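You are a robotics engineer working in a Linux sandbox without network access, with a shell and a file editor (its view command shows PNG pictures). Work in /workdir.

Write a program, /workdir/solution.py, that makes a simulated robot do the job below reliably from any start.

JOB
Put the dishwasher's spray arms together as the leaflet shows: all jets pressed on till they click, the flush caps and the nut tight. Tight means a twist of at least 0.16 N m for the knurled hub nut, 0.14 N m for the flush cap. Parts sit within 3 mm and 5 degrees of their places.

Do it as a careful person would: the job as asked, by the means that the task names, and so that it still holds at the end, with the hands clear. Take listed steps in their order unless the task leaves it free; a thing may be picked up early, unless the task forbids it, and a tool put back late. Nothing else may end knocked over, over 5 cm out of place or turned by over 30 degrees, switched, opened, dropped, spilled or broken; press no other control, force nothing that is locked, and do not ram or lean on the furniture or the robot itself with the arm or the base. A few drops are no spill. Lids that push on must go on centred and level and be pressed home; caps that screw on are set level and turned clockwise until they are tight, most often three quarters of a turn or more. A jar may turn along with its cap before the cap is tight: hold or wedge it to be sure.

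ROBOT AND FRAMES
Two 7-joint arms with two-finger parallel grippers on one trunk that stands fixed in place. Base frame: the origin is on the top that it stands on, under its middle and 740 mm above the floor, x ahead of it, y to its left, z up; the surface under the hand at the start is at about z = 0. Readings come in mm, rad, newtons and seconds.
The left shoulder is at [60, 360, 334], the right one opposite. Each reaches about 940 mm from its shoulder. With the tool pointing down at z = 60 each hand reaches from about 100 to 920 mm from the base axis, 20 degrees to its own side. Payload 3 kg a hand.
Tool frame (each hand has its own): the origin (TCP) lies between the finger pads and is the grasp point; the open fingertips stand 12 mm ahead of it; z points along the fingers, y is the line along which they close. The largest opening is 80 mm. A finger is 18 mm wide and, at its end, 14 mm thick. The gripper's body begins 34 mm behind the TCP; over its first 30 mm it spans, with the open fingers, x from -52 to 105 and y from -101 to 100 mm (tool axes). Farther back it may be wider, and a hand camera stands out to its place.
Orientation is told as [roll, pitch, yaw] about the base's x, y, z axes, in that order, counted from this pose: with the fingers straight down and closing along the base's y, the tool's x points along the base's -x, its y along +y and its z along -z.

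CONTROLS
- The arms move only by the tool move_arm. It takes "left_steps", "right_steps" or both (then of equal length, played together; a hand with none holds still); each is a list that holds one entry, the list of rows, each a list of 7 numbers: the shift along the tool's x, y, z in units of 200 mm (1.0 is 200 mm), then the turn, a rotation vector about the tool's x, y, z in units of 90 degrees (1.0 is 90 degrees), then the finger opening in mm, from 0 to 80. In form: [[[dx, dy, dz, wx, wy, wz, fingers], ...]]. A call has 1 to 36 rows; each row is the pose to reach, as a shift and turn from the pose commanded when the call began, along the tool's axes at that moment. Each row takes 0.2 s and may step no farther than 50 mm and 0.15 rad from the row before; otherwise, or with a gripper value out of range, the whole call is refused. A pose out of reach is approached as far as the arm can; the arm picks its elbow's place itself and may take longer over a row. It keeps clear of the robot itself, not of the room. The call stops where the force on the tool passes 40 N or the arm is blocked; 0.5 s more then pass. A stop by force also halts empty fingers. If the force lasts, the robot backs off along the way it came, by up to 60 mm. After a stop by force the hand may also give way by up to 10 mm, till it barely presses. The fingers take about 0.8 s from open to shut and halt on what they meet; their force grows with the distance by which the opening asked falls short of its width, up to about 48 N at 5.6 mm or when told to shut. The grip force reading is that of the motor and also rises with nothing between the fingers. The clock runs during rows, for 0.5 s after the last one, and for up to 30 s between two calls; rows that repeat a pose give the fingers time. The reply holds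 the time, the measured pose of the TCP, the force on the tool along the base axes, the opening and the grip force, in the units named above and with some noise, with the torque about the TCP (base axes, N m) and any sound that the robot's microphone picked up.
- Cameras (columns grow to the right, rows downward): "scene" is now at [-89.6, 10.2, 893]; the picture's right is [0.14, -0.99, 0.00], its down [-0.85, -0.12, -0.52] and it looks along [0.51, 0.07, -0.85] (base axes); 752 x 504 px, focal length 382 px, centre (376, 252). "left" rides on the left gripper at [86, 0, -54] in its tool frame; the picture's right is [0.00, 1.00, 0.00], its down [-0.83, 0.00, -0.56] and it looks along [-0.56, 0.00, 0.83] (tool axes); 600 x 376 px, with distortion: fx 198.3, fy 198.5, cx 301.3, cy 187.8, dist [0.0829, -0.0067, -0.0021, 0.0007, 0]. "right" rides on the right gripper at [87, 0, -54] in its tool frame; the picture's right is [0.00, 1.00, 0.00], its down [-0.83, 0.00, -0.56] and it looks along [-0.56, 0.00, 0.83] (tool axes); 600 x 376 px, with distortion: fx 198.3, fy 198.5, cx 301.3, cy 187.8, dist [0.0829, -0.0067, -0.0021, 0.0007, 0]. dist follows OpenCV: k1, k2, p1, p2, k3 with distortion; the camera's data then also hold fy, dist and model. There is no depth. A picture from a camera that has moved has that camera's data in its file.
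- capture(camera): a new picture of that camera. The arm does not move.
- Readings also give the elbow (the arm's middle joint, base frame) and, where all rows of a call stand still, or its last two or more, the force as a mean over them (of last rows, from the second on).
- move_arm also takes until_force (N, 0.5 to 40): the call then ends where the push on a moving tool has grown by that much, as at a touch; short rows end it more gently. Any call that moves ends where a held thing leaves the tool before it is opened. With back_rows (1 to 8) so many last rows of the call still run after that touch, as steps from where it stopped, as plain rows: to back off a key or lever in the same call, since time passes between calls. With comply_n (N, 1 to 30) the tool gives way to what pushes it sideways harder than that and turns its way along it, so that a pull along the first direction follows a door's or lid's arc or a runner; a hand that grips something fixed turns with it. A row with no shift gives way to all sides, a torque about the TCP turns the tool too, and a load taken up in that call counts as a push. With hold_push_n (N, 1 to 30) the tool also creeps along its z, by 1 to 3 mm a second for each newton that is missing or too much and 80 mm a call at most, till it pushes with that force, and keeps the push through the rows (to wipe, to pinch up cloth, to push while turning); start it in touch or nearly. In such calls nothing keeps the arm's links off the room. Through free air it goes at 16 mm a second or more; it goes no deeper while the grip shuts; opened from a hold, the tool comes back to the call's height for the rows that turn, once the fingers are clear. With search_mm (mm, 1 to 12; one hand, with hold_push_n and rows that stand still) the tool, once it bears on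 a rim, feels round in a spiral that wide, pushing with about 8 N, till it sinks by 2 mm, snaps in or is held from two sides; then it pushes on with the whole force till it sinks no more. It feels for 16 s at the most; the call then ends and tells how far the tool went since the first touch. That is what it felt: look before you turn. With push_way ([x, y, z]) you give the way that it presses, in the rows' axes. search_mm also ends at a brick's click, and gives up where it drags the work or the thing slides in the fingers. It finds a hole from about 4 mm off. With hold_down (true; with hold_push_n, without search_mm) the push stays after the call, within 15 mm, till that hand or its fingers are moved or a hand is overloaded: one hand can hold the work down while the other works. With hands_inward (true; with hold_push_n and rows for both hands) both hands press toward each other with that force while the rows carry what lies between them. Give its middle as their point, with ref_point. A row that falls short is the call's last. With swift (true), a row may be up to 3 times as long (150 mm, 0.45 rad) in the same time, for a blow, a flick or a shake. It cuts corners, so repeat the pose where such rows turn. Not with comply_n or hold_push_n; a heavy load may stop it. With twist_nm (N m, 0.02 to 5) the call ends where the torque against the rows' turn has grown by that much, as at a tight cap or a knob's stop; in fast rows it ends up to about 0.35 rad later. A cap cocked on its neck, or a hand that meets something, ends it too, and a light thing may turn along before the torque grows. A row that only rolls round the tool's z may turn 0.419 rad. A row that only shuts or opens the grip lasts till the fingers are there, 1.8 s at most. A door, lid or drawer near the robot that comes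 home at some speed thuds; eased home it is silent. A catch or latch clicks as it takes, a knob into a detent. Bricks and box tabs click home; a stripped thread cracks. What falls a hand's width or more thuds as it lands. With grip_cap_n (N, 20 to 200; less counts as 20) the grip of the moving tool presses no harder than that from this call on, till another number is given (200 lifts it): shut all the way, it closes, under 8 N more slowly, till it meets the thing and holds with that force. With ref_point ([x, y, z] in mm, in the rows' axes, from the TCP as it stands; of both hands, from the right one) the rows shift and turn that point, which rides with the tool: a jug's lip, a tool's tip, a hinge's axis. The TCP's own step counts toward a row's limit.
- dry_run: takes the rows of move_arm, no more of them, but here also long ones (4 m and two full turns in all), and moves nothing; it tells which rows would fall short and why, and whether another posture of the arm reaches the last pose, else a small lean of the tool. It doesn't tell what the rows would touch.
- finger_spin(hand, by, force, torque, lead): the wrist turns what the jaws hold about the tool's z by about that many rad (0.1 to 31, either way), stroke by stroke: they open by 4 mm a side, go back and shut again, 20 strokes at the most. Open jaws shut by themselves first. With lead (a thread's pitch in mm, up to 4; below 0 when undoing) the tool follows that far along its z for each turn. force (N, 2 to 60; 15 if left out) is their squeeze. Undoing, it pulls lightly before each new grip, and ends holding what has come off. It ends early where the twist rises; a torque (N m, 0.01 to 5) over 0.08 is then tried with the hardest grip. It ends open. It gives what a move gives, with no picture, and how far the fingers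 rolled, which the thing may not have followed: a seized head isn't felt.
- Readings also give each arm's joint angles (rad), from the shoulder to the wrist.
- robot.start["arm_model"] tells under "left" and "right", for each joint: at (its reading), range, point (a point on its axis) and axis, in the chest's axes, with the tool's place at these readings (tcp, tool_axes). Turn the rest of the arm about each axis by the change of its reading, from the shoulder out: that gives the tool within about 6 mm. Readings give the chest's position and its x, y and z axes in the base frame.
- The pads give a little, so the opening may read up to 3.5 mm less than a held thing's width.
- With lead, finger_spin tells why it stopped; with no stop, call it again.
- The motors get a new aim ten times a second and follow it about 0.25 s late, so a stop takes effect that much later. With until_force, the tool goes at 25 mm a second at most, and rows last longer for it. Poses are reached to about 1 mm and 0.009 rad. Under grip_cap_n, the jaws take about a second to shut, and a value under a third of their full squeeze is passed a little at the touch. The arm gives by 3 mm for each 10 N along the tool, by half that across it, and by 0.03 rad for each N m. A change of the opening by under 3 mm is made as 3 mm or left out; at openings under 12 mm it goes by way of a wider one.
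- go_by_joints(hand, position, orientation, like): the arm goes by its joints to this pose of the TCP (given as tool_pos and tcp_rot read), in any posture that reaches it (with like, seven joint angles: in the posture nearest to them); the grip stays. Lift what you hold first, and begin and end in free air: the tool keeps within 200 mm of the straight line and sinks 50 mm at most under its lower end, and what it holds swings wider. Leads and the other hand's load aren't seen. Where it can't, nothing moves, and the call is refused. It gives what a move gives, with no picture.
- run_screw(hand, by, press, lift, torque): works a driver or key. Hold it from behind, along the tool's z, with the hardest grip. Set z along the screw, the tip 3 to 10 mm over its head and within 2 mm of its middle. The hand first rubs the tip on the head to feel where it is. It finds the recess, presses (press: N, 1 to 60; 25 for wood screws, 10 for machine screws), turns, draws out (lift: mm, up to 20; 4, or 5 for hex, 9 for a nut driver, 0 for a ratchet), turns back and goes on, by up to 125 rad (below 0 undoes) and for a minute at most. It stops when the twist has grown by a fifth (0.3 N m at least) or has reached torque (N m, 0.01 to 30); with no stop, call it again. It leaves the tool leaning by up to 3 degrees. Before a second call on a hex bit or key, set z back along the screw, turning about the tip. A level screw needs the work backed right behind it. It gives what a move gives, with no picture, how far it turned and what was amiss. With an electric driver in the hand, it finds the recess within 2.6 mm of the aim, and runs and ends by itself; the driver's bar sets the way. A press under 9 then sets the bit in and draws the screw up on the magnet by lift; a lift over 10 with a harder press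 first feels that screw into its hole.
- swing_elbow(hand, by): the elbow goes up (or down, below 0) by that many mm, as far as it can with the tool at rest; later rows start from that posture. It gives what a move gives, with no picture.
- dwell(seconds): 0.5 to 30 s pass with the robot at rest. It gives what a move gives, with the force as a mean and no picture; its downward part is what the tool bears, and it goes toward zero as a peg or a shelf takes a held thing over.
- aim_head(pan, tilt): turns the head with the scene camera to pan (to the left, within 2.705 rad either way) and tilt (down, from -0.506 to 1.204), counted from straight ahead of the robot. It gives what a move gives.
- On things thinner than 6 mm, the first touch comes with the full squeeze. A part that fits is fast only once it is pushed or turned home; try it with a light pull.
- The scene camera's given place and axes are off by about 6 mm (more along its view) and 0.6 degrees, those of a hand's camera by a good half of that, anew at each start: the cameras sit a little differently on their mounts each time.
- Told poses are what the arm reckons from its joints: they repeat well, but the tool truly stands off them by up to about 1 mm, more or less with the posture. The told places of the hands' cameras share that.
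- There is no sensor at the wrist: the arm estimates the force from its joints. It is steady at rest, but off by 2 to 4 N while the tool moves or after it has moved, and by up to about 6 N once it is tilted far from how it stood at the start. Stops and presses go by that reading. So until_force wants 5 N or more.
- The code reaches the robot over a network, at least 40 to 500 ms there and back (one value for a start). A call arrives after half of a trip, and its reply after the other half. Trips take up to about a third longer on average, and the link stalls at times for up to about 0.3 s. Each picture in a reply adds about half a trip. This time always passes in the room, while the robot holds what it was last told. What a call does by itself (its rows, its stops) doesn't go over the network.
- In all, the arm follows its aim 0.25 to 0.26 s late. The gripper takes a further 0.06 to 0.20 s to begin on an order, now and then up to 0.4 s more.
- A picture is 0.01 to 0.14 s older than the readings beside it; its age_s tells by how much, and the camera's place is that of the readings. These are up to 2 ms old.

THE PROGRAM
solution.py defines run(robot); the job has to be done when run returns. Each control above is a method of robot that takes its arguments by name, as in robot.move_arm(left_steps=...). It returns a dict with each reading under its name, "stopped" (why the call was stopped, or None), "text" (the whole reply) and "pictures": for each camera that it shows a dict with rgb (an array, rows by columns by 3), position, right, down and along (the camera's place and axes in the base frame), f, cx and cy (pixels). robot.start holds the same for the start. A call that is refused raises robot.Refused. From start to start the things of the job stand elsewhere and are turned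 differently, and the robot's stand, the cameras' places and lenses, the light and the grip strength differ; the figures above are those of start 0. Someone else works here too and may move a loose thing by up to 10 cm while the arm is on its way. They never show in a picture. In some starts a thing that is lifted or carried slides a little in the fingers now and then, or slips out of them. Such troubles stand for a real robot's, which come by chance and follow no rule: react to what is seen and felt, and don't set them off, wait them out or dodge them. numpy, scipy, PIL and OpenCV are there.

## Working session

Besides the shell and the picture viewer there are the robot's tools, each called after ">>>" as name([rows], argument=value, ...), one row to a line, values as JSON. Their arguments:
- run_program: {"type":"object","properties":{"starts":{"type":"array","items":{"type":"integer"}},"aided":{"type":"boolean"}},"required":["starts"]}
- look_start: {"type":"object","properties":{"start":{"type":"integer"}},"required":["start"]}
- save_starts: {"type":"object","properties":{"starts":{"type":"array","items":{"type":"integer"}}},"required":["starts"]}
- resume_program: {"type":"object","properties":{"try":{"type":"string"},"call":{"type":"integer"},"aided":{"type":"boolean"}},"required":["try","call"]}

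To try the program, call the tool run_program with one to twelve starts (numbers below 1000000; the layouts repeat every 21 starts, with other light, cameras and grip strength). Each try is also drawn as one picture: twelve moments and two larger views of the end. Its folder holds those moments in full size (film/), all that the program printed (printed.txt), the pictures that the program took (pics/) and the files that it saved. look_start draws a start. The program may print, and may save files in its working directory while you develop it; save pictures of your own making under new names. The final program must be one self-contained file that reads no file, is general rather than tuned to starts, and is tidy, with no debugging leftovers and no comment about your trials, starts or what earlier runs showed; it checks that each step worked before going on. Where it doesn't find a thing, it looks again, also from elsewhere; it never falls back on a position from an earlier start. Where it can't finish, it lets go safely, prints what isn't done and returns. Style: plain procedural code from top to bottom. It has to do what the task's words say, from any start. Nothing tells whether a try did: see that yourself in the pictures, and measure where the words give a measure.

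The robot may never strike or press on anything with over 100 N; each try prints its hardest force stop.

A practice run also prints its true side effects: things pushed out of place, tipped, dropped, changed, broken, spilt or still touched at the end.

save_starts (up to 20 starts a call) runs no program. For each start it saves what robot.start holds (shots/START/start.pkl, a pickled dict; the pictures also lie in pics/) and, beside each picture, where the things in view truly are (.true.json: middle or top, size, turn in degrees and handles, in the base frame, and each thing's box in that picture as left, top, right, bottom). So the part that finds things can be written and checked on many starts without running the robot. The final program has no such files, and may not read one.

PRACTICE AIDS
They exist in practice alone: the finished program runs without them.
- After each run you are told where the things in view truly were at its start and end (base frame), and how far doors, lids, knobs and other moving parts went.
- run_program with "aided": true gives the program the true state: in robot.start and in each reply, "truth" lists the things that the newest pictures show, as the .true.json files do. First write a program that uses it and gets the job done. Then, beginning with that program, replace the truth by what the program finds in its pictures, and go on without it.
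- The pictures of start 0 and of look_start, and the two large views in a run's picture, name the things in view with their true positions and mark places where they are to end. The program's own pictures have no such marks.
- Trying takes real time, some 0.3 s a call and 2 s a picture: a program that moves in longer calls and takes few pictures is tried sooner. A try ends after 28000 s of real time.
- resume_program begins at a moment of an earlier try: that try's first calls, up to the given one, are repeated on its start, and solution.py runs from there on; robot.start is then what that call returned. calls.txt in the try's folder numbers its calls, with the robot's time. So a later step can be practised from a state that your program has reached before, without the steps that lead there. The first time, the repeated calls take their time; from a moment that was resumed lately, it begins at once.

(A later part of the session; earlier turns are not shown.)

>>> run_program(starts=[0,3,8,15,25,26,27,28,31,32,33,34], aided=true)

```text
start 0: the program ran to its end; ended at 1104 s after 859 calls; force stops 0; side effects: none; picture: runs/019_start0/film.png
truly, at the start (base frame, mm): wash arm middle [482.0, 114.0, 34.0], turned -88.0 degrees; hub seal middle [365.0, -265.0, 14.0], turned -89.0 degrees; rinse arm middle [476.0, -186.0, 15.0], turned -89.0 degrees; bearing washer middle [419.0, -264.0, 14.0], turned -89.0 degrees; knurled hub nut middle [477.0, -263.0, 11.0], turned -89.0 degrees; blue wash jet middle [338.0, 523.0, 13.0], turned -88.0 degrees; blue wash jet middle [350.0, 369.0, 9.0], turned 54.0 degrees; blue wash jet middle [396.0, 525.0, 13.0], turned -88.0 degrees; blue wash jet middle [502.0, 450.0, 13.0], turned 107.0 degrees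; blue wash jet middle [453.0, 527.0, 13.0], turned -88.0 degrees; blue wash jet middle [519.0, 371.0, 9.0], turned -4.0 degrees; flush cap middle [537.0, -263.0, 11.0], turned -89.0 degrees; flush cap middle [595.0, -262.0, 11.0], turned -89.0 degrees; red rinse jet middle [510.0, 529.0, 13.0], turned -88.0 degrees; white rinse jet middle [584.0, 314.0, 9.0], turned 49.0 degrees; white rinse jet middle [568.0, 531.0, 13.0], turned -88.0 degrees
truly, at the end (base frame, mm): wash arm middle [475.0, 115.0, 34.0], turned -87.0 degrees; hub seal middle [475.0, 115.0, 30.0], turned -72.0 degrees; rinse arm middle [475.0, 115.0, 43.0], turned -87.0 degrees; bearing washer middle [475.0, 114.0, 50.0], turned -87.0 degrees; knurled hub nut middle [475.0, 115.0, 59.0], turned -80.0 degrees; blue wash jet middle [481.0, 3.0, 29.0], turned -87.0 degrees; blue wash jet middle [467.0, 268.0, 29.0], turned 55.0 degrees; blue wash jet middle [483.0, -39.0, 29.0], turned -86.0 degrees; blue wash jet middle [471.0, 185.0, 29.0], turned 108.0 degrees; blue wash jet middle [479.0, 45.0, 29.0], turned -86.0 degrees; blue wash jet middle [469.0, 227.0, 29.0], turned -4.0 degrees; flush cap middle [486.0, -93.0, 27.0], turned -89.0 degrees; flush cap middle [464.0, 322.0, 27.0], turned -89.0 degrees; red rinse jet middle [351.0, 108.0, 56.0], turned -71.0 degrees; white rinse jet middle [547.0, 118.0, 56.0], turned 49.0 degrees; white rinse jet middle [403.0, 111.0, 56.0], turned -87.0 degrees
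r  left [598.31 121.09  75.1 ] [0. 0. 0.] -> 0.00 p=[598.3 120.7  75.1] F=[-0.3, -0.2, 0.6] Tz=0.04 w=17.2 gf=48.6
[ 1029.9 #798] HELD red rinse jet true-assumed [-89.6 409.1 -53.8] tilt 0
[ 1032.5 #800] lower  left [598.31 121.09  66.1 ] [0. 0. 0.] -> -1.20 p=[597.6 121.1  64.9] F=[-0.4, -0.9, 4.2] Tz=-0.06 w=17.2 gf=48.3
[ 1035.7 #804] EVENT {'heard': 'snap'} [598.0, 119.9, 64.5] [-6.2, 0.9, 19.9] 17.2
[ 1036.4 #805] press  left {'left': '1.00', 'right': '0.98'} -> True p=[597.9 121.4  64.7] F=[-1.6, -0.4, 3.0] Tz=-0.13 w=17.2 gf=47.6
[ 1037.4 #806] fingers  left 25.20 -> None p=[597.5 121.7  63.9] F=[0.0, 0.2, 0.6] Tz=-0.1 w=25.2 gf=0.0
[ 1041.4 #810] ===== press on the red jet at -124 mm (cpu 22)
[ 1059.2 #825] closer red jet [510.2  528.11   4.  ] tri [509.99 527.94   4.04] 0.29
[ 1062.5 #826] lower  left [510.2  528.11  41.4 ] [0. 0. 0.] -> 0.00 p=[511.2 528.2  41.4] F=[-0.4, 0.7, -0.1] Tz=0.04 w=25.2 gf=0.1
[ 1065.5 #831] closer red jet [510.2  528.11   4.  ] tri [509.8  527.75   4.64] 0.36
[ 1067.8 #832] lower  left [510.2  528.11  20.9 ] [0. 0. 0.] -> -0.20 p=[509.8 527.7  20.7] F=[-0.6, -1.0, 1.0] Tz=-0.11 w=25.2 gf=0.0
[ 1068.7 #833] fingers  left 0 -> None p=[509.8 527.7  20.7] F=[-0.6, -1.0, 1.0] Tz=-0.11 w=17.2 gf=47.8
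[ 1068.7 #833] grasp  left red jet [510.2  528.11   4.  ] [510.2  528.11  20.9 ] [0. 0. 0.] -> True 
[ 1072.8 #836] HELD red rinse jet true-assumed [ 0.9  0.1 -0.2] tilt 0
[ 1072.8 #836] locate_arm  left 0 -> ({..},{..}) arm=[474.  113.3] 93.3
[ 1074.5 #838] HELD red rinse jet true-assumed [ 0.7  0.6 -0.7] tilt 1
[ 1074.5 #838] check_load {..} left -> [ 0.83 -1.24] 
[ 1081.0 #840] lower  right [599.85 127.72  82.2 ] [0.   0.   0.45] -> 0.10 p=[599.3 128.3  82.3] F=[0.6, -0.6, 2.0] Tz=-0.05 w=0.0 gf=33.7
[ 1083.9 #841] lower  left [349.84 107.54  74.7 ] [0. 0. 0.] -> 0.50 p=[349.4 106.9  75.2] F=[-0.7, 0.6, 1.8] Tz=-0.08 w=17.0 gf=47.9
[ 1087.0 #846] HELD red rinse jet true-assumed [0.7 0.8 0.1] tilt 0
[ 1088.8 #847] lower  left [349.84 107.54  65.7 ] [0. 0. 0.] -> 0.00 p=[350.2 107.4  65.7] F=[-0.8, -0.8, 0.5] Tz=-0.12 w=17.0 gf=48.0
[ 1091.8 #851] EVENT {'heard': 'snap'} [350.2, 106.8, 63.5] [-5.1, 0.0, 17.7] 17.0
[ 1092.8 #852] press  left {'left': '1.00', 'right': '0.98'} -> True p=[350.3 107.7  65.5] F=[0.4, -1.1, 0.1] Tz=-0.17 w=17.0 gf=47.8
[ 1093.7 #853] fingers  left 25.00 -> None p=[350.3 107.7  65.5] F=[-0.2, -1.0, 0.6] Tz=-0.17 w=25.0 gf=0.1
[ 1097.6 #857] ===== clear the hands (cpu 23)
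The spray arms are assembled.

start 3: the program ran to its end; ended at 1076 s after 841 calls; force stops 0; side effects: none; picture: runs/019_start3/film.png
truly, at the start (base frame, mm): wash arm middle [485.0, 133.0, 34.0], turned -92.0 degrees; hub seal middle [352.0, -257.0, 14.0], turned -93.0 degrees; rinse arm middle [468.0, -187.0, 15.0], turned -93.0 degrees; bearing washer middle [406.0, -260.0, 14.0], turned -93.0 degrees; knurled hub nut middle [464.0, -263.0, 11.0], turned -93.0 degrees; blue wash jet middle [333.0, 501.0, 13.0], turned -86.0 degrees; blue wash jet middle [562.0, 286.0, 9.0], turned -88.0 degrees; blue wash jet middle [391.0, 504.0, 13.0], turned -86.0 degrees; blue wash jet middle [539.0, 407.0, 13.0], turned -59.0 degrees; blue wash jet middle [448.0, 508.0, 13.0], turned -86.0 degrees; blue wash jet middle [343.0, 434.0, 13.0], turned -108.0 degrees; flush cap middle [524.0, -267.0, 11.0], turned -93.0 degrees; flush cap middle [582.0, -270.0, 11.0], turned -93.0 degrees; red rinse jet middle [505.0, 511.0, 13.0], turned -86.0 degrees; white rinse jet middle [581.0, 338.0, 9.0], turned -94.0 degrees; white rinse jet middle [563.0, 515.0, 13.0], turned -86.0 degrees
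truly, at the end (base frame, mm): wash arm middle [485.0, 131.0, 34.0], turned -91.0 degrees; hub seal middle [486.0, 130.0, 30.0], turned -93.0 degrees; rinse arm middle [485.0, 131.0, 43.0], turned -91.0 degrees; bearing washer middle [485.0, 131.0, 50.0], turned -93.0 degrees; knurled hub nut middle [485.0, 131.0, 59.0], turned -93.0 degrees; blue wash jet middle [484.0, 19.0, 29.0], turned -84.0 degrees; blue wash jet middle [487.0, 285.0, 29.0], turned -82.0 degrees; blue wash jet middle [484.0, -23.0, 29.0], turned -84.0 degrees; blue wash jet middle [487.0, 243.0, 29.0], turned -57.0 degrees; blue wash jet middle [486.0, 201.0, 29.0], turned -85.0 degrees; blue wash jet middle [485.0, 61.0, 29.0], turned -107.0 degrees; flush cap middle [483.0, -77.0, 27.0], turned -92.0 degrees; flush cap middle [488.0, 339.0, 27.0], turned -93.0 degrees; red rinse jet middle [609.0, 129.0, 56.0], turned -86.0 degrees; white rinse jet middle [557.0, 130.0, 56.0], turned -94.0 degrees; white rinse jet middle [413.0, 132.0, 56.0], turned -85.0 degrees
 [609.59 129.5   74.8 ] [0. 0. 0.] -> -0.30 p=[610.  129.2  74.5] F=[-0.8, 0.8, 1.1] Tz=-0.18 w=17.2 gf=35.8
[ 1012.6 #788] HELD red rinse jet true-assumed [-0.7 -0.9  0.3] tilt 0
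[ 1014.3 #789] lower  left [609.59 129.5   65.8 ] [0. 0. 0.] -> -0.00 p=[608.9 129.3  65.8] F=[-1.9, 0.9, 2.3] Tz=-0.04 w=17.2 gf=36.4
[ 1018.8 #795] EVENT {'heard': 'snap'} [610.0, 128.6, 64.1] [-9.1, 3.8, 22.7] 17.2
[ 1019.6 #796] press  left {'left': '1.00', 'right': '0.98'} -> True p=[608.8 129.5  65.1] F=[-0.7, 2.0, -0.3] Tz=-0.15 w=17.2 gf=36.2
[ 1021.0 #797] fingers  left 25.20 -> None p=[608.8 129.6  65.4] F=[-1.5, 2.1, 0.3] Tz=-0.07 w=25.3 gf=0.0
[ 1024.9 #801] ===== press on the red jet at -124 mm (cpu 23)
[ 1032.5 #808] closer red jet [599.61 419.49   4.  ] tri [598.58 419.6    5.63] 0.09
[ 1035.6 #809] lower  left [599.61 419.49  41.4 ] [0. 0. 0.] -> -0.70 p=[599.3 419.8  40.7] F=[0.1, 0.6, 1.8] Tz=-0.03 w=25.3 gf=0.1
[ 1038.7 #814] closer red jet [599.61 419.49   4.  ] tri [598.78 419.59   5.22] 0.24
[ 1042.2 #816] lower  left [599.61 419.49  20.9 ] [0. 0. 0.] -> 3.80 p=[600.1 418.9  24.7] F=[-0.8, 0.0, 1.6] Tz=-0.07 w=25.3 gf=0.3
[ 1044.1 #818] fingers  left 0 -> None p=[599.5 418.7  24.7] F=[-1.0, -0.7, 0.2] Tz=-0.11 w=17.0 gf=35.8
[ 1044.1 #818] grasp  left red jet [599.61 419.49   4.  ] [599.61 419.49  20.9 ] [0. 0. 0.] -> True 
[ 1047.6 #821] HELD red rinse jet true-assumed [123.5  -2.1 -41.1] tilt 0
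[ 1047.6 #821] locate_arm  left 0 -> ({..},{..}) arm=[485.5 132. ] 89.6
[ 1049.2 #823] HELD red rinse jet true-assumed [247.2  -4.3 -55.9] tilt 0
[ 1049.2 #823] check_load {..} left -> [1.01 0.9 ] 
[ 1055.2 #825] lower  right [611.45 137.36  82.2 ] [0.   0.   0.45] -> 0.10 p=[611.5 136.9  82.3] F=[-0.2, 0.3, 3.1] Tz=-0.04 w=0.0 gf=28.4
[ 1058.0 #826] lower  left [361.36 133.02  78.7 ] [0. 0. 0.] -> -0.50 p=[361.7 132.9  78.2] F=[0.3, -1.3, 0.4] Tz=-0.05 w=17.0 gf=36.3
[ 1058.8 #828] HELD red rinse jet true-assumed [247.3  -4.9  -9.7] tilt 0
[ 1060.4 #829] lower  left [361.36 133.02  69.7 ] [0. 0. 0.] -> 0.80 p=[360.6 132.7  70.5] F=[0.0, -1.2, 2.3] Tz=0.0 w=17.0 gf=36.1
[ 1063.4 #833] EVENT {'heard': 'snap'} [360.9, 131.6, 67.7] [-5.7, -2.5, 19.3] 17.0
[ 1064.2 #834] press  left {'left': '1.00', 'right': '0.98'} -> True p=[361.  133.   69.6] F=[-0.6, -1.5, -0.3] Tz=0.01 w=17.0 gf=36.1
[ 1065.2 #835] fingers  left 25.00 -> None p=[361.  133.   70.1] F=[-0.8, -1.5, 1.1] Tz=-0.02 w=25.1 gf=0.1
[ 1069.9 #839] ===== clear the hands (cpu 23)
The spray arms are assembled.

start 8: the program ran to its end; ended at 1491 s after 1037 calls; force stops 0; side effects: none; picture: runs/019_start8/film.png
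truly, at the start (base frame, mm): wash arm middle [441.0, -38.0, 34.0], turned -93.0 degrees; hub seal middle [338.0, -418.0, 14.0], turned -88.0 degrees; rinse arm middle [447.0, -337.0, 15.0], turned -88.0 degrees; bearing washer middle [392.0, -416.0, 14.0], turned -88.0 degrees; knurled hub nut middle [450.0, -414.0, 11.0], turned -88.0 degrees; blue wash jet middle [316.0, 380.0, 13.0], turned -85.0 degrees; blue wash jet middle [525.0, 183.0, 9.0], turned 20.0 degrees; blue wash jet middle [373.0, 385.0, 13.0], turned -85.0 degrees; blue wash jet middle [380.0, 292.0, 13.0], turned 132.0 degrees; blue wash jet middle [430.0, 390.0, 13.0], turned -85.0 degrees; blue wash jet middle [540.0, 226.0, 9.0], turned 9.0 degrees; flush cap middle [510.0, -412.0, 11.0], turned -88.0 degrees; flush cap middle [568.0, -410.0, 11.0], turned -88.0 degrees; red rinse jet middle [488.0, 395.0, 13.0], turned -85.0 degrees; white rinse jet middle [531.0, 303.0, 13.0], turned 160.0 degrees; white rinse jet middle [545.0, 399.0, 13.0], turned -85.0 degrees
truly, at the end (base frame, mm): wash arm middle [442.0, -37.0, 34.0], turned -94.0 degrees; hub seal middle [442.0, -37.0, 30.0], turned -86.0 degrees; rinse arm middle [441.0, -37.0, 43.0], turned -93.0 degrees; bearing washer middle [442.0, -37.0, 50.0], turned -85.0 degrees; knurled hub nut middle [442.0, -37.0, 59.0], turned -88.0 degrees; blue wash jet middle [434.0, -149.0, 29.0], turned -85.0 degrees; blue wash jet middle [453.0, 117.0, 29.0], turned 19.0 degrees; blue wash jet middle [437.0, -107.0, 29.0], turned -85.0 degrees; blue wash jet middle [431.0, -191.0, 29.0], turned 124.0 degrees; blue wash jet middle [447.0, 33.0, 29.0], turned -85.0 degrees; blue wash jet middle [450.0, 75.0, 29.0], turned 8.0 degrees;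 flush cap middle [427.0, -244.0, 27.0], turned -88.0 degrees; flush cap middle [457.0, 170.0, 27.0], turned -87.0 degrees; red rinse jet middle [565.0, -44.0, 56.0], turned -85.0 degrees; white rinse jet middle [513.0, -41.0, 56.0], turned 161.0 degrees; white rinse jet middle [369.0, -33.0, 56.0], turned -84.0 degrees
0.3, -3.6, 1.0] Tz=-0.09 w=17.2 gf=45.1
[ 1410.2 #977] fingers  left 25.20 -> None p=[568.2 -44.2  64.7] F=[-0.9, -2.2, 1.3] Tz=-0.12 w=25.3 gf=0.1
[ 1414.6 #981] ===== press on the red jet at -124 mm (cpu 26)
[ 1416.1 #982] SWING right [-0.827, -0.719, 1.204, 3.032, 1.48, 1.093, -0.911] -> [-0.812, -0.698, 1.189, 3.032, 1.47, 1.07, -0.908] [317.3, -271.0, 123.1]
[ 1429.8 #992] SWING left [0.272, -0.145, -0.623, 2.857, -0.206, 0.412, -0.155] -> [0.272, -0.145, -0.623, 2.857, -0.206, 0.412, -0.155] [401.5, 464.5, 129.3]
[ 1438.4 #1000] closer red jet [586.91 163.53   0.  ] tri [586.22 163.49   1.06] 0.11
[ 1442.1 #1001] lower  left [586.91 163.53  37.4 ] [0. 0. 0.] -> 0.40 p=[587.4 162.7  37.8] F=[-0.3, -1.1, 0.3] Tz=-0.16 w=25.3 gf=0.0
[ 1445.9 #1006] closer red jet [586.91 163.53   0.  ] tri [586.49 163.58   0.62] 0.13
[ 1448.6 #1007] lower  left [586.91 163.53  16.9 ] [0. 0. 0.] -> -0.60 p=[586.7 163.4  16.3] F=[-0.3, -0.2, 1.3] Tz=-0.05 w=25.3 gf=0.1
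[ 1449.8 #1008] fingers  left 0 -> None p=[586.7 163.4  16.5] F=[0.0, -0.4, 1.5] Tz=-0.06 w=16.9 gf=45.5
[ 1449.8 #1008] grasp  left red jet [586.91 163.53   0.  ] [586.91 163.53  16.9 ] [0. 0. 0.] -> True 
[ 1453.8 #1011] HELD red rinse jet true-assumed [121.9  -7.  -46.4] tilt 0
[ 1453.8 #1011] locate_arm  left 0 -> ({..},{..}) arm=[444.1 -36.6] 85.8
[ 1456.0 #1013] HELD red rinse jet true-assumed [245.2 -16.9 -60.7] tilt 0
[ 1456.0 #1013] check_load {..} left -> [0.1  0.43] 
[ 1461.5 #1015] lower  right [569.85 -36.89  82.2 ] [0.   0.   0.45] -> 0.00 p=[569.4 -36.8  82.2] F=[1.5, 0.3, 0.6] Tz=0.02 w=0.0 gf=31.7
[ 1464.7 #1016] lower  left [320.11 -29.46  74.5 ] [0. 0. 0.] -> -0.30 p=[320.6 -29.8  74.2] F=[-0.2, -1.2, 0.6] Tz=-0.04 w=16.9 gf=45.4
[ 1468.6 #1021] HELD red rinse jet true-assumed [245.1 -14.6 -10.2] tilt 0
[ 1470.7 #1022] lower  left [320.11 -29.46  65.5 ] [0. 0. 0.] -> -0.30 p=[320.3 -29.7  65.2] F=[0.6, -0.8, 2.9] Tz=-0.15 w=16.9 gf=45.0
[ 1476.2 #1028] EVENT {'heard': 'snap'} [321.0, -29.7, 64.3] [-1.7, 5.3, 26.8] 16.9
[ 1477.9 #1029] press  left {'left': '1.00', 'right': '0.98'} -> True p=[319.8 -29.4  65.7] F=[0.5, -2.1, 0.3] Tz=-0.23 w=16.9 gf=44.7
[ 1479.5 #1030] fingers  left 24.90 -> None p=[319.8 -29.5  65.7] F=[-0.7, -1.9, 1.3] Tz=-0.24 w=25.1 gf=0.0
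[ 1484.1 #1034] ===== clear the hands (cpu 27)
[ 1489.1 #1036] SWING right [-2.047, -0.538, 2.058, 2.265, 1.19, 1.026, -0.806] -> [-2.436, -0.33, 2.482, 2.292, 0.969, 0.82, -0.696] [569.7, -287.0, 131.9]
The spray arms are assembled.

start 15: the program ran to its end; ended at 597 s after 339 calls; force stops 0; side effects: none; picture: runs/019_start15/film.png
truly, at the start (base frame, mm): wash arm middle [447.0, 17.0, 34.0], turned -95.0 degrees; hub seal middle [328.0, -360.0, 14.0], turned -90.0 degrees; rinse arm middle [440.0, -283.0, 15.0], turned -90.0 degrees; bearing washer middle [382.0, -360.0, 14.0], turned -90.0 degrees; knurled hub nut middle [440.0, -360.0, 11.0], turned -90.0 degrees; blue wash jet middle [325.0, 410.0, 13.0], turned -90.0 degrees; blue wash jet middle [440.0, 278.0, 9.0], turned 170.0 degrees; blue wash jet middle [382.0, 410.0, 13.0], turned -90.0 degrees; blue wash jet middle [421.0, 356.0, 13.0], turned -69.0 degrees; blue wash jet middle [440.0, 410.0, 13.0], turned -90.0 degrees; blue wash jet middle [574.0, 230.0, 9.0], turned 60.0 degrees; flush cap middle [500.0, -360.0, 11.0], turned -90.0 degrees; flush cap middle [558.0, -360.0, 11.0], turned -90.0 degrees; red rinse jet middle [497.0, 410.0, 13.0], turned -90.0 degrees; white rinse jet middle [532.0, 279.0, 9.0], turned -16.0 degrees; white rinse jet middle [555.0, 410.0, 13.0], turned -90.0 degrees
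truly, at the end (base frame, mm): wash arm middle [433.0, 8.0, 34.0], turned -97.0 degrees; hub seal middle [328.0, -360.0, 14.0], turned -90.0 degrees; rinse arm middle [440.0, -283.0, 15.0], turned -90.0 degrees; bearing washer middle [382.0, -360.0, 14.0], turned -90.0 degrees; knurled hub nut middle [440.0, -360.0, 11.0], turned -90.0 degrees; blue wash jet middle [325.0, 410.0, 13.0], turned -90.0 degrees; blue wash jet middle [308.0, -128.0, 9.0], turned -101.0 degrees; blue wash jet middle [425.0, -62.0, 29.0], turned -73.0 degrees; blue wash jet middle [416.0, -145.0, 29.0], turned -70.0 degrees; blue wash jet middle [421.0, -104.0, 29.0], turned -70.0 degrees; blue wash jet middle [574.0, 230.0, 9.0], turned 60.0 degrees; flush cap middle [500.0, -360.0, 11.0], turned -90.0 degrees; flush cap middle [558.0, -360.0, 11.0], turned -90.0 degrees; red rinse jet middle [497.0, 410.0, 13.0], turned -90.0 degrees; white rinse jet middle [532.0, 279.0, 9.0], turned -16.0 degrees; red rinse jet middle [378.0, 320.0, 13.0], turned -30.0 degrees
6.4] F=[1.2, -0.1, 0.4] Tz=0.09 w=27.8 gf=0.1
[  541.1 #316] closer blue jet [ 305.67 -130.52    0.  ] tri [ 305.47 -130.59    0.31] 0.09
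[  544.7 #317] lower  left [ 305.67 -130.52   37.4 ] [0. 0. 0.] -> 0.30 p=[ 306.4 -131.2   37.7] F=[0.2, 1.0, 0.8] Tz=-0.12 w=27.8 gf=0.0
[  547.5 #321] closer blue jet [ 305.67 -130.52    0.  ] tri [ 305.27 -130.6     0.66] 0.09
[  550.0 #322] lower  left [ 305.67 -130.52   16.9 ] [0. 0. 0.] -> 0.10 p=[ 305.5 -130.5   17. ] F=[0.7, 0.8, 0.1] Tz=0.06 w=27.8 gf=0.1
[  551.1 #323] fingers  left 0 -> None p=[ 305.6 -130.5   17.1] F=[0.9, 0.8, 0.3] Tz=0.06 w=19.9 gf=40.9
[  551.1 #323] grasp  left blue jet [ 305.67 -130.52    0.  ] [ 305.67 -130.52   16.9 ] [0. 0. 0.] -> True 
[  554.1 #326] HELD blue wash jet true-assumed [ 0.  -0.9  0.1] tilt 0
[  554.1 #326] locate_arm  left -70 -> ({..},{..}) arm=[433.9  10.8] 83.6
[  554.1 #326] check_load {..} left -> [1.03 0.3 ] 
[  559.9 #328] lower  left [426.11 -59.1   47.1 ] [0. 0. 0.] -> 5.80 p=[426.5 -59.3  52.9] F=[1.9, 0.2, -0.8] Tz=0.03 w=19.9 gf=40.9
[  559.9 #329] HELD blue wash jet true-assumed [ 0.4 -1.   0.2] tilt 1
[  561.5 #330] lower  left [426.11 -59.1   38.1 ] [0. 0. 0.] -> 14.80 p=[426.5 -59.3  52.9] F=[1.4, 1.3, -0.1] Tz=-0.01 w=19.9 gf=40.8
[  578.6 #331] EVENT {'text': ['the left tool went since the first touch: [0.6, -2.7, -0.6]']} [427.3, -62.2, 52.3] [2.7, 3.6, 8.0] 19.9
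[  580.0 #332] lower  left [427.3 -62.2  38.1] [0. 0. 0.] -> 14.30 p=[426.3 -62.   52.4] F=[1.0, 0.6, 2.5] Tz=0.02 w=19.9 gf=41.0
press on the blue jet at -70 mm: the blue jet does not go on
[  588.1 #335] lower  left [ 308.35 -128.67   27.1 ] [0. 0. 0.] -> 0.20 p=[ 308.4 -128.5   27.3] F=[1.7, -0.5, 0.4] Tz=0.07 w=19.9 gf=40.9
[  590.0 #336] lower  left [ 308.35 -128.67   15.6 ] [0. 0. 0.] -> 1.60 p=[ 308.6 -128.8   17.2] F=[0.7, 0.2, 3.6] Tz=0.01 w=19.9 gf=40.6
[  591.8 #337] fingers  left 27.90 -> None p=[ 308.5 -128.7   15.6] F=[0.9, 1.0, 0.9] Tz=0.04 w=27.8 gf=0.1
[  593.1 #338] ===== clear the hands (cpu 15)
Not done: press on the blue jet at -70 mm; press on the blue jet at 70 mm; press on the blue jet at 112 mm; press on the blue jet at 154 mm; put on the right flush cap; tighten the right flush cap; put on the left flush cap; tighten the left flush cap; put on the hub seal; put on the rinse arm; put on the washer; put on the hub nut; tighten the hub nut; press on the white jet at -72 mm; press on the white jet at 72 mm; press on the red jet at 124 mm; press on the red jet at -124 mm

start 25: the program ran to its end; ended at 1550 s after 936 calls; force stops 0; side effects: none; picture: runs/019_start25/film.png
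truly, at the start (base frame, mm): wash arm middle [420.0, 18.0, 34.0], turned -95.0 degrees; hub seal middle [328.0, -360.0, 14.0], turned -90.0 degrees; rinse arm middle [440.0, -283.0, 15.0], turned -90.0 degrees; bearing washer middle [382.0, -360.0, 14.0], turned -90.0 degrees; knurled hub nut middle [440.0, -360.0, 11.0], turned -90.0 degrees; blue wash jet middle [325.0, 410.0, 13.0], turned -90.0 degrees; blue wash jet middle [565.0, 217.0, 9.0], turned 13.0 degrees; blue wash jet middle [383.0, 410.0, 13.0], turned -90.0 degrees; blue wash jet middle [440.0, 317.0, 13.0], turned -81.0 degrees; blue wash jet middle [440.0, 410.0, 13.0], turned -90.0 degrees; blue wash jet middle [516.0, 241.0, 9.0], turned -167.0 degrees; flush cap middle [500.0, -360.0, 11.0], turned -90.0 degrees; flush cap middle [558.0, -360.0, 11.0], turned -90.0 degrees; red rinse jet middle [498.0, 410.0, 13.0], turned -90.0 degrees; white rinse jet middle [490.0, 313.0, 13.0], turned 22.0 degrees; white rinse jet middle [555.0, 410.0, 13.0], turned -90.0 degrees
truly, at the end (base frame, mm): wash arm middle [419.0, 13.0, 34.0], turned -96.0 degrees; hub seal middle [419.0, 13.0, 30.0], turned -106.0 degrees; rinse arm middle [419.0, 13.0, 43.0], turned -96.0 degrees; bearing washer middle [419.0, 13.0, 50.0], turned -90.0 degrees; knurled hub nut middle [419.0, 13.0, 59.0], turned -90.0 degrees; blue wash jet middle [427.0, 82.0, 29.0], turned -71.0 degrees; blue wash jet middle [437.0, 166.0, 29.0], turned 11.0 degrees; blue wash jet middle [411.0, -57.0, 29.0], turned -92.0 degrees; blue wash jet middle [402.0, -140.0, 29.0], turned -83.0 degrees; blue wash jet middle [407.0, -98.0, 29.0], turned -90.0 degrees; blue wash jet middle [432.0, 124.0, 29.0], turned -169.0 degrees; flush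 cap middle [396.0, -194.0, 27.0], turned -104.0 degrees; flush cap middle [443.0, 220.0, 27.0], turned -90.0 degrees; red rinse jet middle [498.0, 411.0, 13.0], turned -90.0 degrees; white rinse jet middle [347.0, 20.0, 56.0], turned 23.0 degrees; white rinse jet middle [293.0, -127.0, 9.0], turned -91.0 degrees
0.5, 0.7, 2.2] Tz=-0.09 w=17.4 gf=43.8
[ 1505.3 #910] fingers  left 25.40 -> None p=[ 295.7 -126.2   17.6] F=[-0.5, 0.5, 1.9] Tz=-0.11 w=25.4 gf=0.1
[ 1511.8 #917] closer white jet [ 294.75 -126.41    0.  ] tri [ 294.29 -126.42    0.61] 0.11
[ 1515.9 #918] lower  left [ 294.75 -126.41   37.4 ] [0. 0. 0.] -> -0.40 p=[ 294.8 -126.3   37. ] F=[0.5, 1.6, -0.3] Tz=-0.1 w=25.4 gf=0.1
[ 1515.9 #919] closer white jet [ 294.75 -126.41    0.  ] tri [ 294.34 -126.34    0.54] 0.12
[ 1518.8 #920] lower  left [ 294.75 -126.41   16.9 ] [0. 0. 0.] -> -0.20 p=[ 294.8 -126.6   16.7] F=[1.4, -0.2, 0.7] Tz=0.04 w=25.4 gf=0.0
[ 1520.3 #921] fingers  left 0 -> None p=[ 294.9 -126.5   16.9] F=[0.7, -0.7, 0.3] Tz=-0.11 w=17.4 gf=43.9
[ 1520.3 #921] grasp  left white jet [ 294.75 -126.41    0.  ] [ 294.75 -126.41   16.9 ] [0. 0. 0.] -> True 
[ 1523.9 #924] HELD white rinse jet true-assumed [-1.5 -0.7  0.2] tilt 1
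[ 1523.9 #924] locate_arm  left 0 -> ({..},{..}) arm=[421.   13.2] 83.7
[ 1526.1 #926] HELD white rinse jet true-assumed [-2.  -0.2 -0. ] tilt 0
[ 1526.1 #926] check_load {..} left -> [-0.17  0.29] 
[ 1528.8 #927] EVENT {'reach': 'ached as far as the arm can: row 5 (row 5: joint 4 at its end (1 is at the shoulder); short by 41.0 mm and 0.087 rad)[[0.456, 0.363, 0.227, 2.187, -0.14, 0.606, 0.784], [-0.745, -1.096, 1.306, 3.033, 1.541, 1.356, -0.721]]'} [314.6, -247.5, 141.1] [0.2, 0.1, -0.2] 0.0
[ 1530.3 #928] EVENT {'reach': 'ached as far as the arm can: row 2 (row 2: joint 4 at its end (1 is at the shoulder); short by 31.0 mm and 0.0 rad)[[0.456, 0.363, 0.227, 2.187, -0.14, 0.606, 0.785], [-0.738, -0.723, 1.255, 3.033, 1.571, 1.065, -0.862]]'} [312.7, -242.7, 118.3] [0.7, 0.5, 0.2] 0.0
press on the white jet at 72 mm: the right hand did not get to [ 296. -216.  123.]: out of reach
[ 1531.6 #929] SWING right [-0.738, -0.723, 1.255, 3.033, 1.571, 1.065, -0.862] -> [-0.691, -0.634, 1.192, 3.032, 1.534, 0.974, -0.859] [313.3, -242.2, 118.4]
[ 1540.7 #932] lower  left [ 295.89 -126.29   26.9 ] [0. 0. 0.] -> -0.30 p=[ 296.7 -125.8   26.6] F=[0.1, 0.8, 1.6] Tz=-0.09 w=17.4 gf=44.1
[ 1542.9 #933] lower  left [ 295.89 -126.29   15.4 ] [0. 0. 0.] -> 1.60 p=[ 295.3 -126.5   17. ] F=[-0.6, 0.9, -2.0] Tz=-0.11 w=17.4 gf=43.7
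[ 1544.7 #934] fingers  left 25.40 -> None p=[ 295.3 -126.5   16.9] F=[-0.7, -0.4, -0.1] Tz=0.0 w=25.4 gf=0.0
[ 1546.2 #935] ===== clear the hands (cpu 25)
Not done: press on the white jet at 72 mm; press on the red jet at 124 mm; press on the red jet at -124 mm

start 26: the program ran to its end; ended at 1105 s after 858 calls; force stops 0; side effects: none; picture: runs/019_start26/film.png
truly, at the start (base frame, mm): wash arm middle [436.0, 43.0, 34.0], turned -91.0 degrees; hub seal middle [356.0, -371.0, 14.0], turned -86.0 degrees; rinse arm middle [463.0, -286.0, 15.0], turned -86.0 degrees; bearing washer middle [410.0, -367.0, 14.0], turned -86.0 degrees; knurled hub nut middle [468.0, -363.0, 11.0], turned -86.0 degrees; blue wash jet middle [327.0, 416.0, 13.0], turned -90.0 degrees; blue wash jet middle [326.0, 333.0, 13.0], turned 78.0 degrees; blue wash jet middle [385.0, 416.0, 13.0], turned -90.0 degrees; blue wash jet middle [422.0, 351.0, 13.0], turned -66.0 degrees; blue wash jet middle [442.0, 417.0, 13.0], turned -90.0 degrees; blue wash jet middle [550.0, 203.0, 9.0], turned 49.0 degrees; flush cap middle [528.0, -359.0, 11.0], turned -86.0 degrees; flush cap middle [586.0, -355.0, 11.0], turned -86.0 degrees; red rinse jet middle [500.0, 417.0, 13.0], turned -90.0 degrees; white rinse jet middle [566.0, 326.0, 13.0], turned -30.0 degrees; white rinse jet middle [557.0, 418.0, 13.0], turned -90.0 degrees
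truly, at the end (base frame, mm): wash arm middle [435.0, 43.0, 34.0], turned -92.0 degrees; hub seal middle [435.0, 42.0, 30.0], turned -86.0 degrees; rinse arm middle [435.0, 43.0, 43.0], turned -92.0 degrees; bearing washer middle [435.0, 43.0, 50.0], turned -85.0 degrees; knurled hub nut middle [435.0, 43.0, 59.0], turned -84.0 degrees; blue wash jet middle [431.0, -69.0, 29.0], turned -89.0 degrees; blue wash jet middle [433.0, -27.0, 29.0], turned 78.0 degrees; blue wash jet middle [430.0, -111.0, 29.0], turned -90.0 degrees; blue wash jet middle [437.0, 113.0, 29.0], turned -66.0 degrees; blue wash jet middle [438.0, 155.0, 29.0], turned -89.0 degrees; blue wash jet middle [440.0, 197.0, 29.0], turned 49.0 degrees; flush cap middle [428.0, -165.0, 27.0], turned -86.0 degrees; flush cap middle [441.0, 250.0, 27.0], turned -84.0 degrees; red rinse jet middle [559.0, 38.0, 56.0], turned -89.0 degrees; white rinse jet middle [507.0, 40.0, 56.0], turned -29.0 degrees; white rinse jet middle [363.0, 45.0, 56.0], turned -90.0 degrees
ower  left [559.38  38.1   75.1 ] [0. 0. 0.] -> 0.40 p=[560.1  38.3  75.5] F=[0.8, -1.0, 1.6] Tz=0.0 w=17.2 gf=46.7
[ 1040.6 #804] HELD red rinse jet true-assumed [0.2 1.1 0.4] tilt 0
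[ 1042.4 #805] lower  left [559.38  38.1   66.1 ] [0. 0. 0.] -> 0.50 p=[559.1  37.8  66.6] F=[0.7, -1.4, 2.4] Tz=0.01 w=17.2 gf=47.1
[ 1048.0 #812] EVENT {'heard': 'snap'} [559.6, 36.9, 65.2] [-10.5, 3.3, 26.7] 17.2
[ 1048.8 #813] press  left {'left': '1.00', 'right': '0.98'} -> True p=[559.8  38.   65.3] F=[0.3, -1.1, 1.0] Tz=-0.1 w=17.4 gf=47.3
[ 1049.8 #814] fingers  left 25.40 -> None p=[559.6  37.8  66.3] F=[-0.5, -1.3, 1.4] Tz=-0.09 w=25.3 gf=0.2
[ 1054.7 #818] ===== press on the red jet at -124 mm (cpu 21)
[ 1063.5 #827] closer red jet [525.76 260.84   0.  ] tri [525.64 260.87   0.08] 0.25
[ 1066.9 #828] lower  left [525.76 260.84  37.4 ] [0. 0. 0.] -> 0.10 p=[526.5 261.4  37.5] F=[-0.4, -2.7, 2.4] Tz=0.15 w=25.3 gf=0.1
[ 1070.1 #833] closer red jet [525.76 260.84   0.  ] tri [525.51 260.97   0.41] 0.27
[ 1072.3 #834] lower  left [525.76 260.84  16.9 ] [0. 0. 0.] -> 0.60 p=[526.2 260.3  17.5] F=[1.3, -1.0, 2.6] Tz=0.03 w=25.3 gf=0.1
[ 1073.5 #835] fingers  left 0 -> None p=[526.3 260.3  16.6] F=[0.9, -0.8, 2.9] Tz=0.04 w=17.4 gf=47.0
[ 1073.5 #835] grasp  left red jet [525.76 260.84   0.  ] [525.76 260.84  16.9 ] [0. 0. 0.] -> True 
[ 1076.5 #838] HELD red rinse jet true-assumed [-0.5  0.5  0.4] tilt 1
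[ 1076.5 #838] locate_arm  left 0 -> ({..},{..}) arm=[435.2  41.4] 88.2
[ 1078.2 #840] HELD red rinse jet true-assumed [248.2  -7.3 -60.2] tilt 0
[ 1078.2 #840] check_load {..} left -> [ 1.16 -0.78] 
[ 1084.6 #842] lower  right [561.08  44.59  82.2 ] [0.   0.   0.45] -> -0.70 p=[561.1  45.8  81.5] F=[-0.1, -0.5, -0.1] Tz=0.04 w=0.0 gf=32.4
[ 1087.6 #843] lower  left [311.76  46.38  74.6 ] [0. 0. 0.] -> 0.30 p=[312.4  46.3  74.9] F=[-1.7, -1.0, 0.7] Tz=0.05 w=17.4 gf=46.9
[ 1089.2 #846] HELD red rinse jet true-assumed [-0.6  1.4 -0.1] tilt 0
[ 1091.0 #847] lower  left [311.76  46.38  65.6 ] [0. 0. 0.] -> 0.50 p=[311.9  46.6  66.1] F=[-2.0, -0.7, -0.1] Tz=-0.01 w=17.4 gf=47.0
[ 1093.4 #850] EVENT {'heard': 'snap'} [312.0, 45.7, 63.8] [-3.5, -0.3, 13.0] 17.4
[ 1094.4 #851] press  left {'left': '1.00', 'right': '0.98'} -> True p=[312.2  46.7  65.8] F=[-0.2, -1.3, -1.2] Tz=-0.15 w=17.4 gf=46.7
[ 1095.9 #852] fingers  left 25.40 -> None p=[312.2  46.8  65.7] F=[-0.9, -0.9, -0.5] Tz=-0.11 w=25.3 gf=0.0
[ 1099.9 #856] ===== clear the hands (cpu 22)
The spray arms are assembled.

start 27: the program ran to its end; ended at 601 s after 386 calls; force stops 0; side effects: none; picture: runs/019_start27/film.png
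truly, at the start (base frame, mm): wash arm middle [447.0, 107.0, 34.0], turned -86.0 degrees; hub seal middle [328.0, -260.0, 14.0], turned -90.0 degrees; rinse arm middle [440.0, -183.0, 15.0], turned -90.0 degrees; bearing washer middle [382.0, -260.0, 14.0], turned -90.0 degrees; knurled hub nut middle [440.0, -260.0, 11.0], turned -90.0 degrees; blue wash jet middle [335.0, 533.0, 13.0], turned -85.0 degrees; blue wash jet middle [324.0, 378.0, 9.0], turned -85.0 degrees; blue wash jet middle [392.0, 538.0, 13.0], turned -85.0 degrees; blue wash jet middle [540.0, 255.0, 9.0], turned 21.0 degrees; blue wash jet middle [449.0, 543.0, 13.0], turned -85.0 degrees; blue wash jet middle [597.0, 451.0, 13.0], turned 84.0 degrees; flush cap middle [500.0, -260.0, 11.0], turned -90.0 degrees; flush cap middle [558.0, -260.0, 11.0], turned -90.0 degrees; red rinse jet middle [507.0, 547.0, 13.0], turned -85.0 degrees; white rinse jet middle [401.0, 439.0, 13.0], turned -172.0 degrees; white rinse jet middle [564.0, 552.0, 13.0], turned -85.0 degrees
truly, at the end (base frame, mm): wash arm middle [448.0, 114.0, 34.0], turned -86.0 degrees; hub seal middle [328.0, -260.0, 14.0], turned -90.0 degrees; rinse arm middle [440.0, -183.0, 15.0], turned -90.0 degrees; bearing washer middle [382.0, -260.0, 14.0], turned -90.0 degrees; knurled hub nut middle [440.0, -260.0, 11.0], turned -90.0 degrees; blue wash jet middle [456.0, 3.0, 29.0], turned -84.0 degrees; blue wash jet middle [443.0, 184.0, 29.0], turned -84.0 degrees; blue wash jet middle [460.0, -39.0, 29.0], turned -84.0 degrees; blue wash jet middle [348.0, -27.0, 9.0], turned 25.0 degrees; blue wash jet middle [453.0, 45.0, 29.0], turned -84.0 degrees; blue wash jet middle [440.0, 226.0, 29.0], turned 108.0 degrees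; flush cap middle [500.0, -260.0, 11.0], turned -90.0 degrees; flush cap middle [558.0, -260.0, 11.0], turned -90.0 degrees; white rinse jet middle [401.0, 439.0, 13.0], turned -172.0 degrees; red rinse jet middle [524.0, 367.0, 9.0], turned -23.0 degrees; grey arm tray middle [440.0, -225.0, 6.0], turned -90.0 degrees
.2] Tz=-0.03 w=27.7 gf=0.1
[  545.4 #362] closer blue jet [349.37 -24.92   0.  ] tri [348.54 -25.05   1.02] 0.17
[  548.9 #363] lower  left [349.37 -24.92  37.4 ] [0. 0. 0.] -> 0.10 p=[348.8 -25.4  37.5] F=[-0.3, 0.5, -0.2] Tz=-0.04 w=27.7 gf=0.0
[  552.3 #368] closer blue jet [349.37 -24.92   0.  ] tri [348.43 -24.96   1.28] 0.23
[  554.7 #369] lower  left [349.37 -24.92  16.9 ] [0. 0. 0.] -> 0.20 p=[349.7 -25.5  17.1] F=[0.3, 0.1, -0.3] Tz=-0.05 w=27.7 gf=0.0
[  556.0 #370] fingers  left 0 -> None p=[349.7 -25.5  17. ] F=[0.4, 0.0, -0.5] Tz=-0.05 w=19.7 gf=47.0
[  556.0 #370] grasp  left blue jet [349.37 -24.92   0.  ] [349.37 -24.92  16.9 ] [0. 0. 0.] -> True 
[  559.8 #373] HELD blue wash jet true-assumed [-1.9  0.6  0.4] tilt 0
[  559.8 #373] locate_arm  left 112 -> ({..},{-70: '[454.9   41.96  37.  ]', 70: '[443.31 182.11  37.  ]', 154: '[435.97 266.02  27.5 ]', 208: '[431.44 319.89  28.5 ]'}) arm=[449.  112.3] 94.8
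[  559.8 #373] check_load {..} left -> [0.73 0.21] 
[  565.2 #375] lower  left [439.92 223.71  47.  ] [0. 0. 0.] -> 6.00 p=[439.7 224.4  53. ] F=[0.5, 0.9, 0.4] Tz=0.02 w=19.7 gf=47.6
[  565.2 #376] HELD blue wash jet true-assumed [-1.4  0.4  0. ] tilt 1
[  566.6 #377] lower  left [439.92 223.71  38.  ] [0. 0. 0.] -> 14.90 p=[439.7 224.4  52.9] F=[0.7, 0.7, 0.6] Tz=-0.01 w=19.7 gf=46.5
[  583.6 #378] EVENT {'text': ['the left tool went since the first touch: [2.9, 1.6, -1.3]']} [442.6, 225.9, 51.4] [-4.3, 3.6, 8.2] 19.7
[  584.8 #379] lower  left [442.6 225.9  38. ] [0. 0. 0.] -> 13.40 p=[443.1 225.8  51.4] F=[-1.7, -0.6, 1.2] Tz=-0.07 w=19.7 gf=46.7
press on the blue jet at 112 mm: the blue jet does not go on
[  593.0 #382] lower  left [351.16 -27.4   27.  ] [0. 0. 0.] -> 0.40 p=[351.8 -27.5  27.4] F=[0.1, 0.9, -0.9] Tz=-0.01 w=19.7 gf=46.9
[  594.8 #383] lower  left [351.16 -27.4   15.5 ] [0. 0. 0.] -> 0.80 p=[350.5 -27.3  16.3] F=[-1.1, 0.9, 0.3] Tz=-0.03 w=19.7 gf=46.8
[  595.9 #384] fingers  left 27.70 -> None p=[350.7 -27.3  15.2] F=[-0.9, 1.0, -1.0] Tz=-0.03 w=27.7 gf=0.0
[  597.1 #385] ===== clear the hands (cpu 16)
Not done: press on the blue jet at 112 mm; press on the blue jet at 154 mm; put on the right flush cap; tighten the right flush cap; put on the left flush cap; tighten the left flush cap; put on the hub seal; put on the rinse arm; put on the washer; put on the hub nut; tighten the hub nut; press on the white jet at -72 mm; press on the white jet at 72 mm; press on the red jet at 124 mm; press on the red jet at -124 mm

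start 28: the program ran to its end; ended at 1115 s after 819 calls; force stops 0; side effects: none; picture: runs/019_start28/film.png
truly, at the start (base frame, mm): wash arm middle [476.0, 122.0, 34.0], turned 89.0 degrees; hub seal middle [328.0, -260.0, 14.0], turned -90.0 degrees; rinse arm middle [440.0, -183.0, 15.0], turned -90.0 degrees; bearing washer middle [382.0, -260.0, 14.0], turned -90.0 degrees; knurled hub nut middle [440.0, -260.0, 11.0], turned -90.0 degrees; blue wash jet middle [325.0, 510.0, 13.0], turned -90.0 degrees; blue wash jet middle [324.0, 365.0, 9.0], turned 174.0 degrees; blue wash jet middle [383.0, 510.0, 13.0], turned -90.0 degrees; blue wash jet middle [397.0, 449.0, 13.0], turned -83.0 degrees; blue wash jet middle [440.0, 510.0, 13.0], turned -90.0 degrees; blue wash jet middle [564.0, 288.0, 9.0], turned 78.0 degrees; flush cap middle [500.0, -260.0, 11.0], turned -90.0 degrees; flush cap middle [558.0, -260.0, 11.0], turned -90.0 degrees; red rinse jet middle [498.0, 510.0, 13.0], turned -90.0 degrees; white rinse jet middle [529.0, 451.0, 13.0], turned -31.0 degrees; white rinse jet middle [555.0, 510.0, 13.0], turned -90.0 degrees
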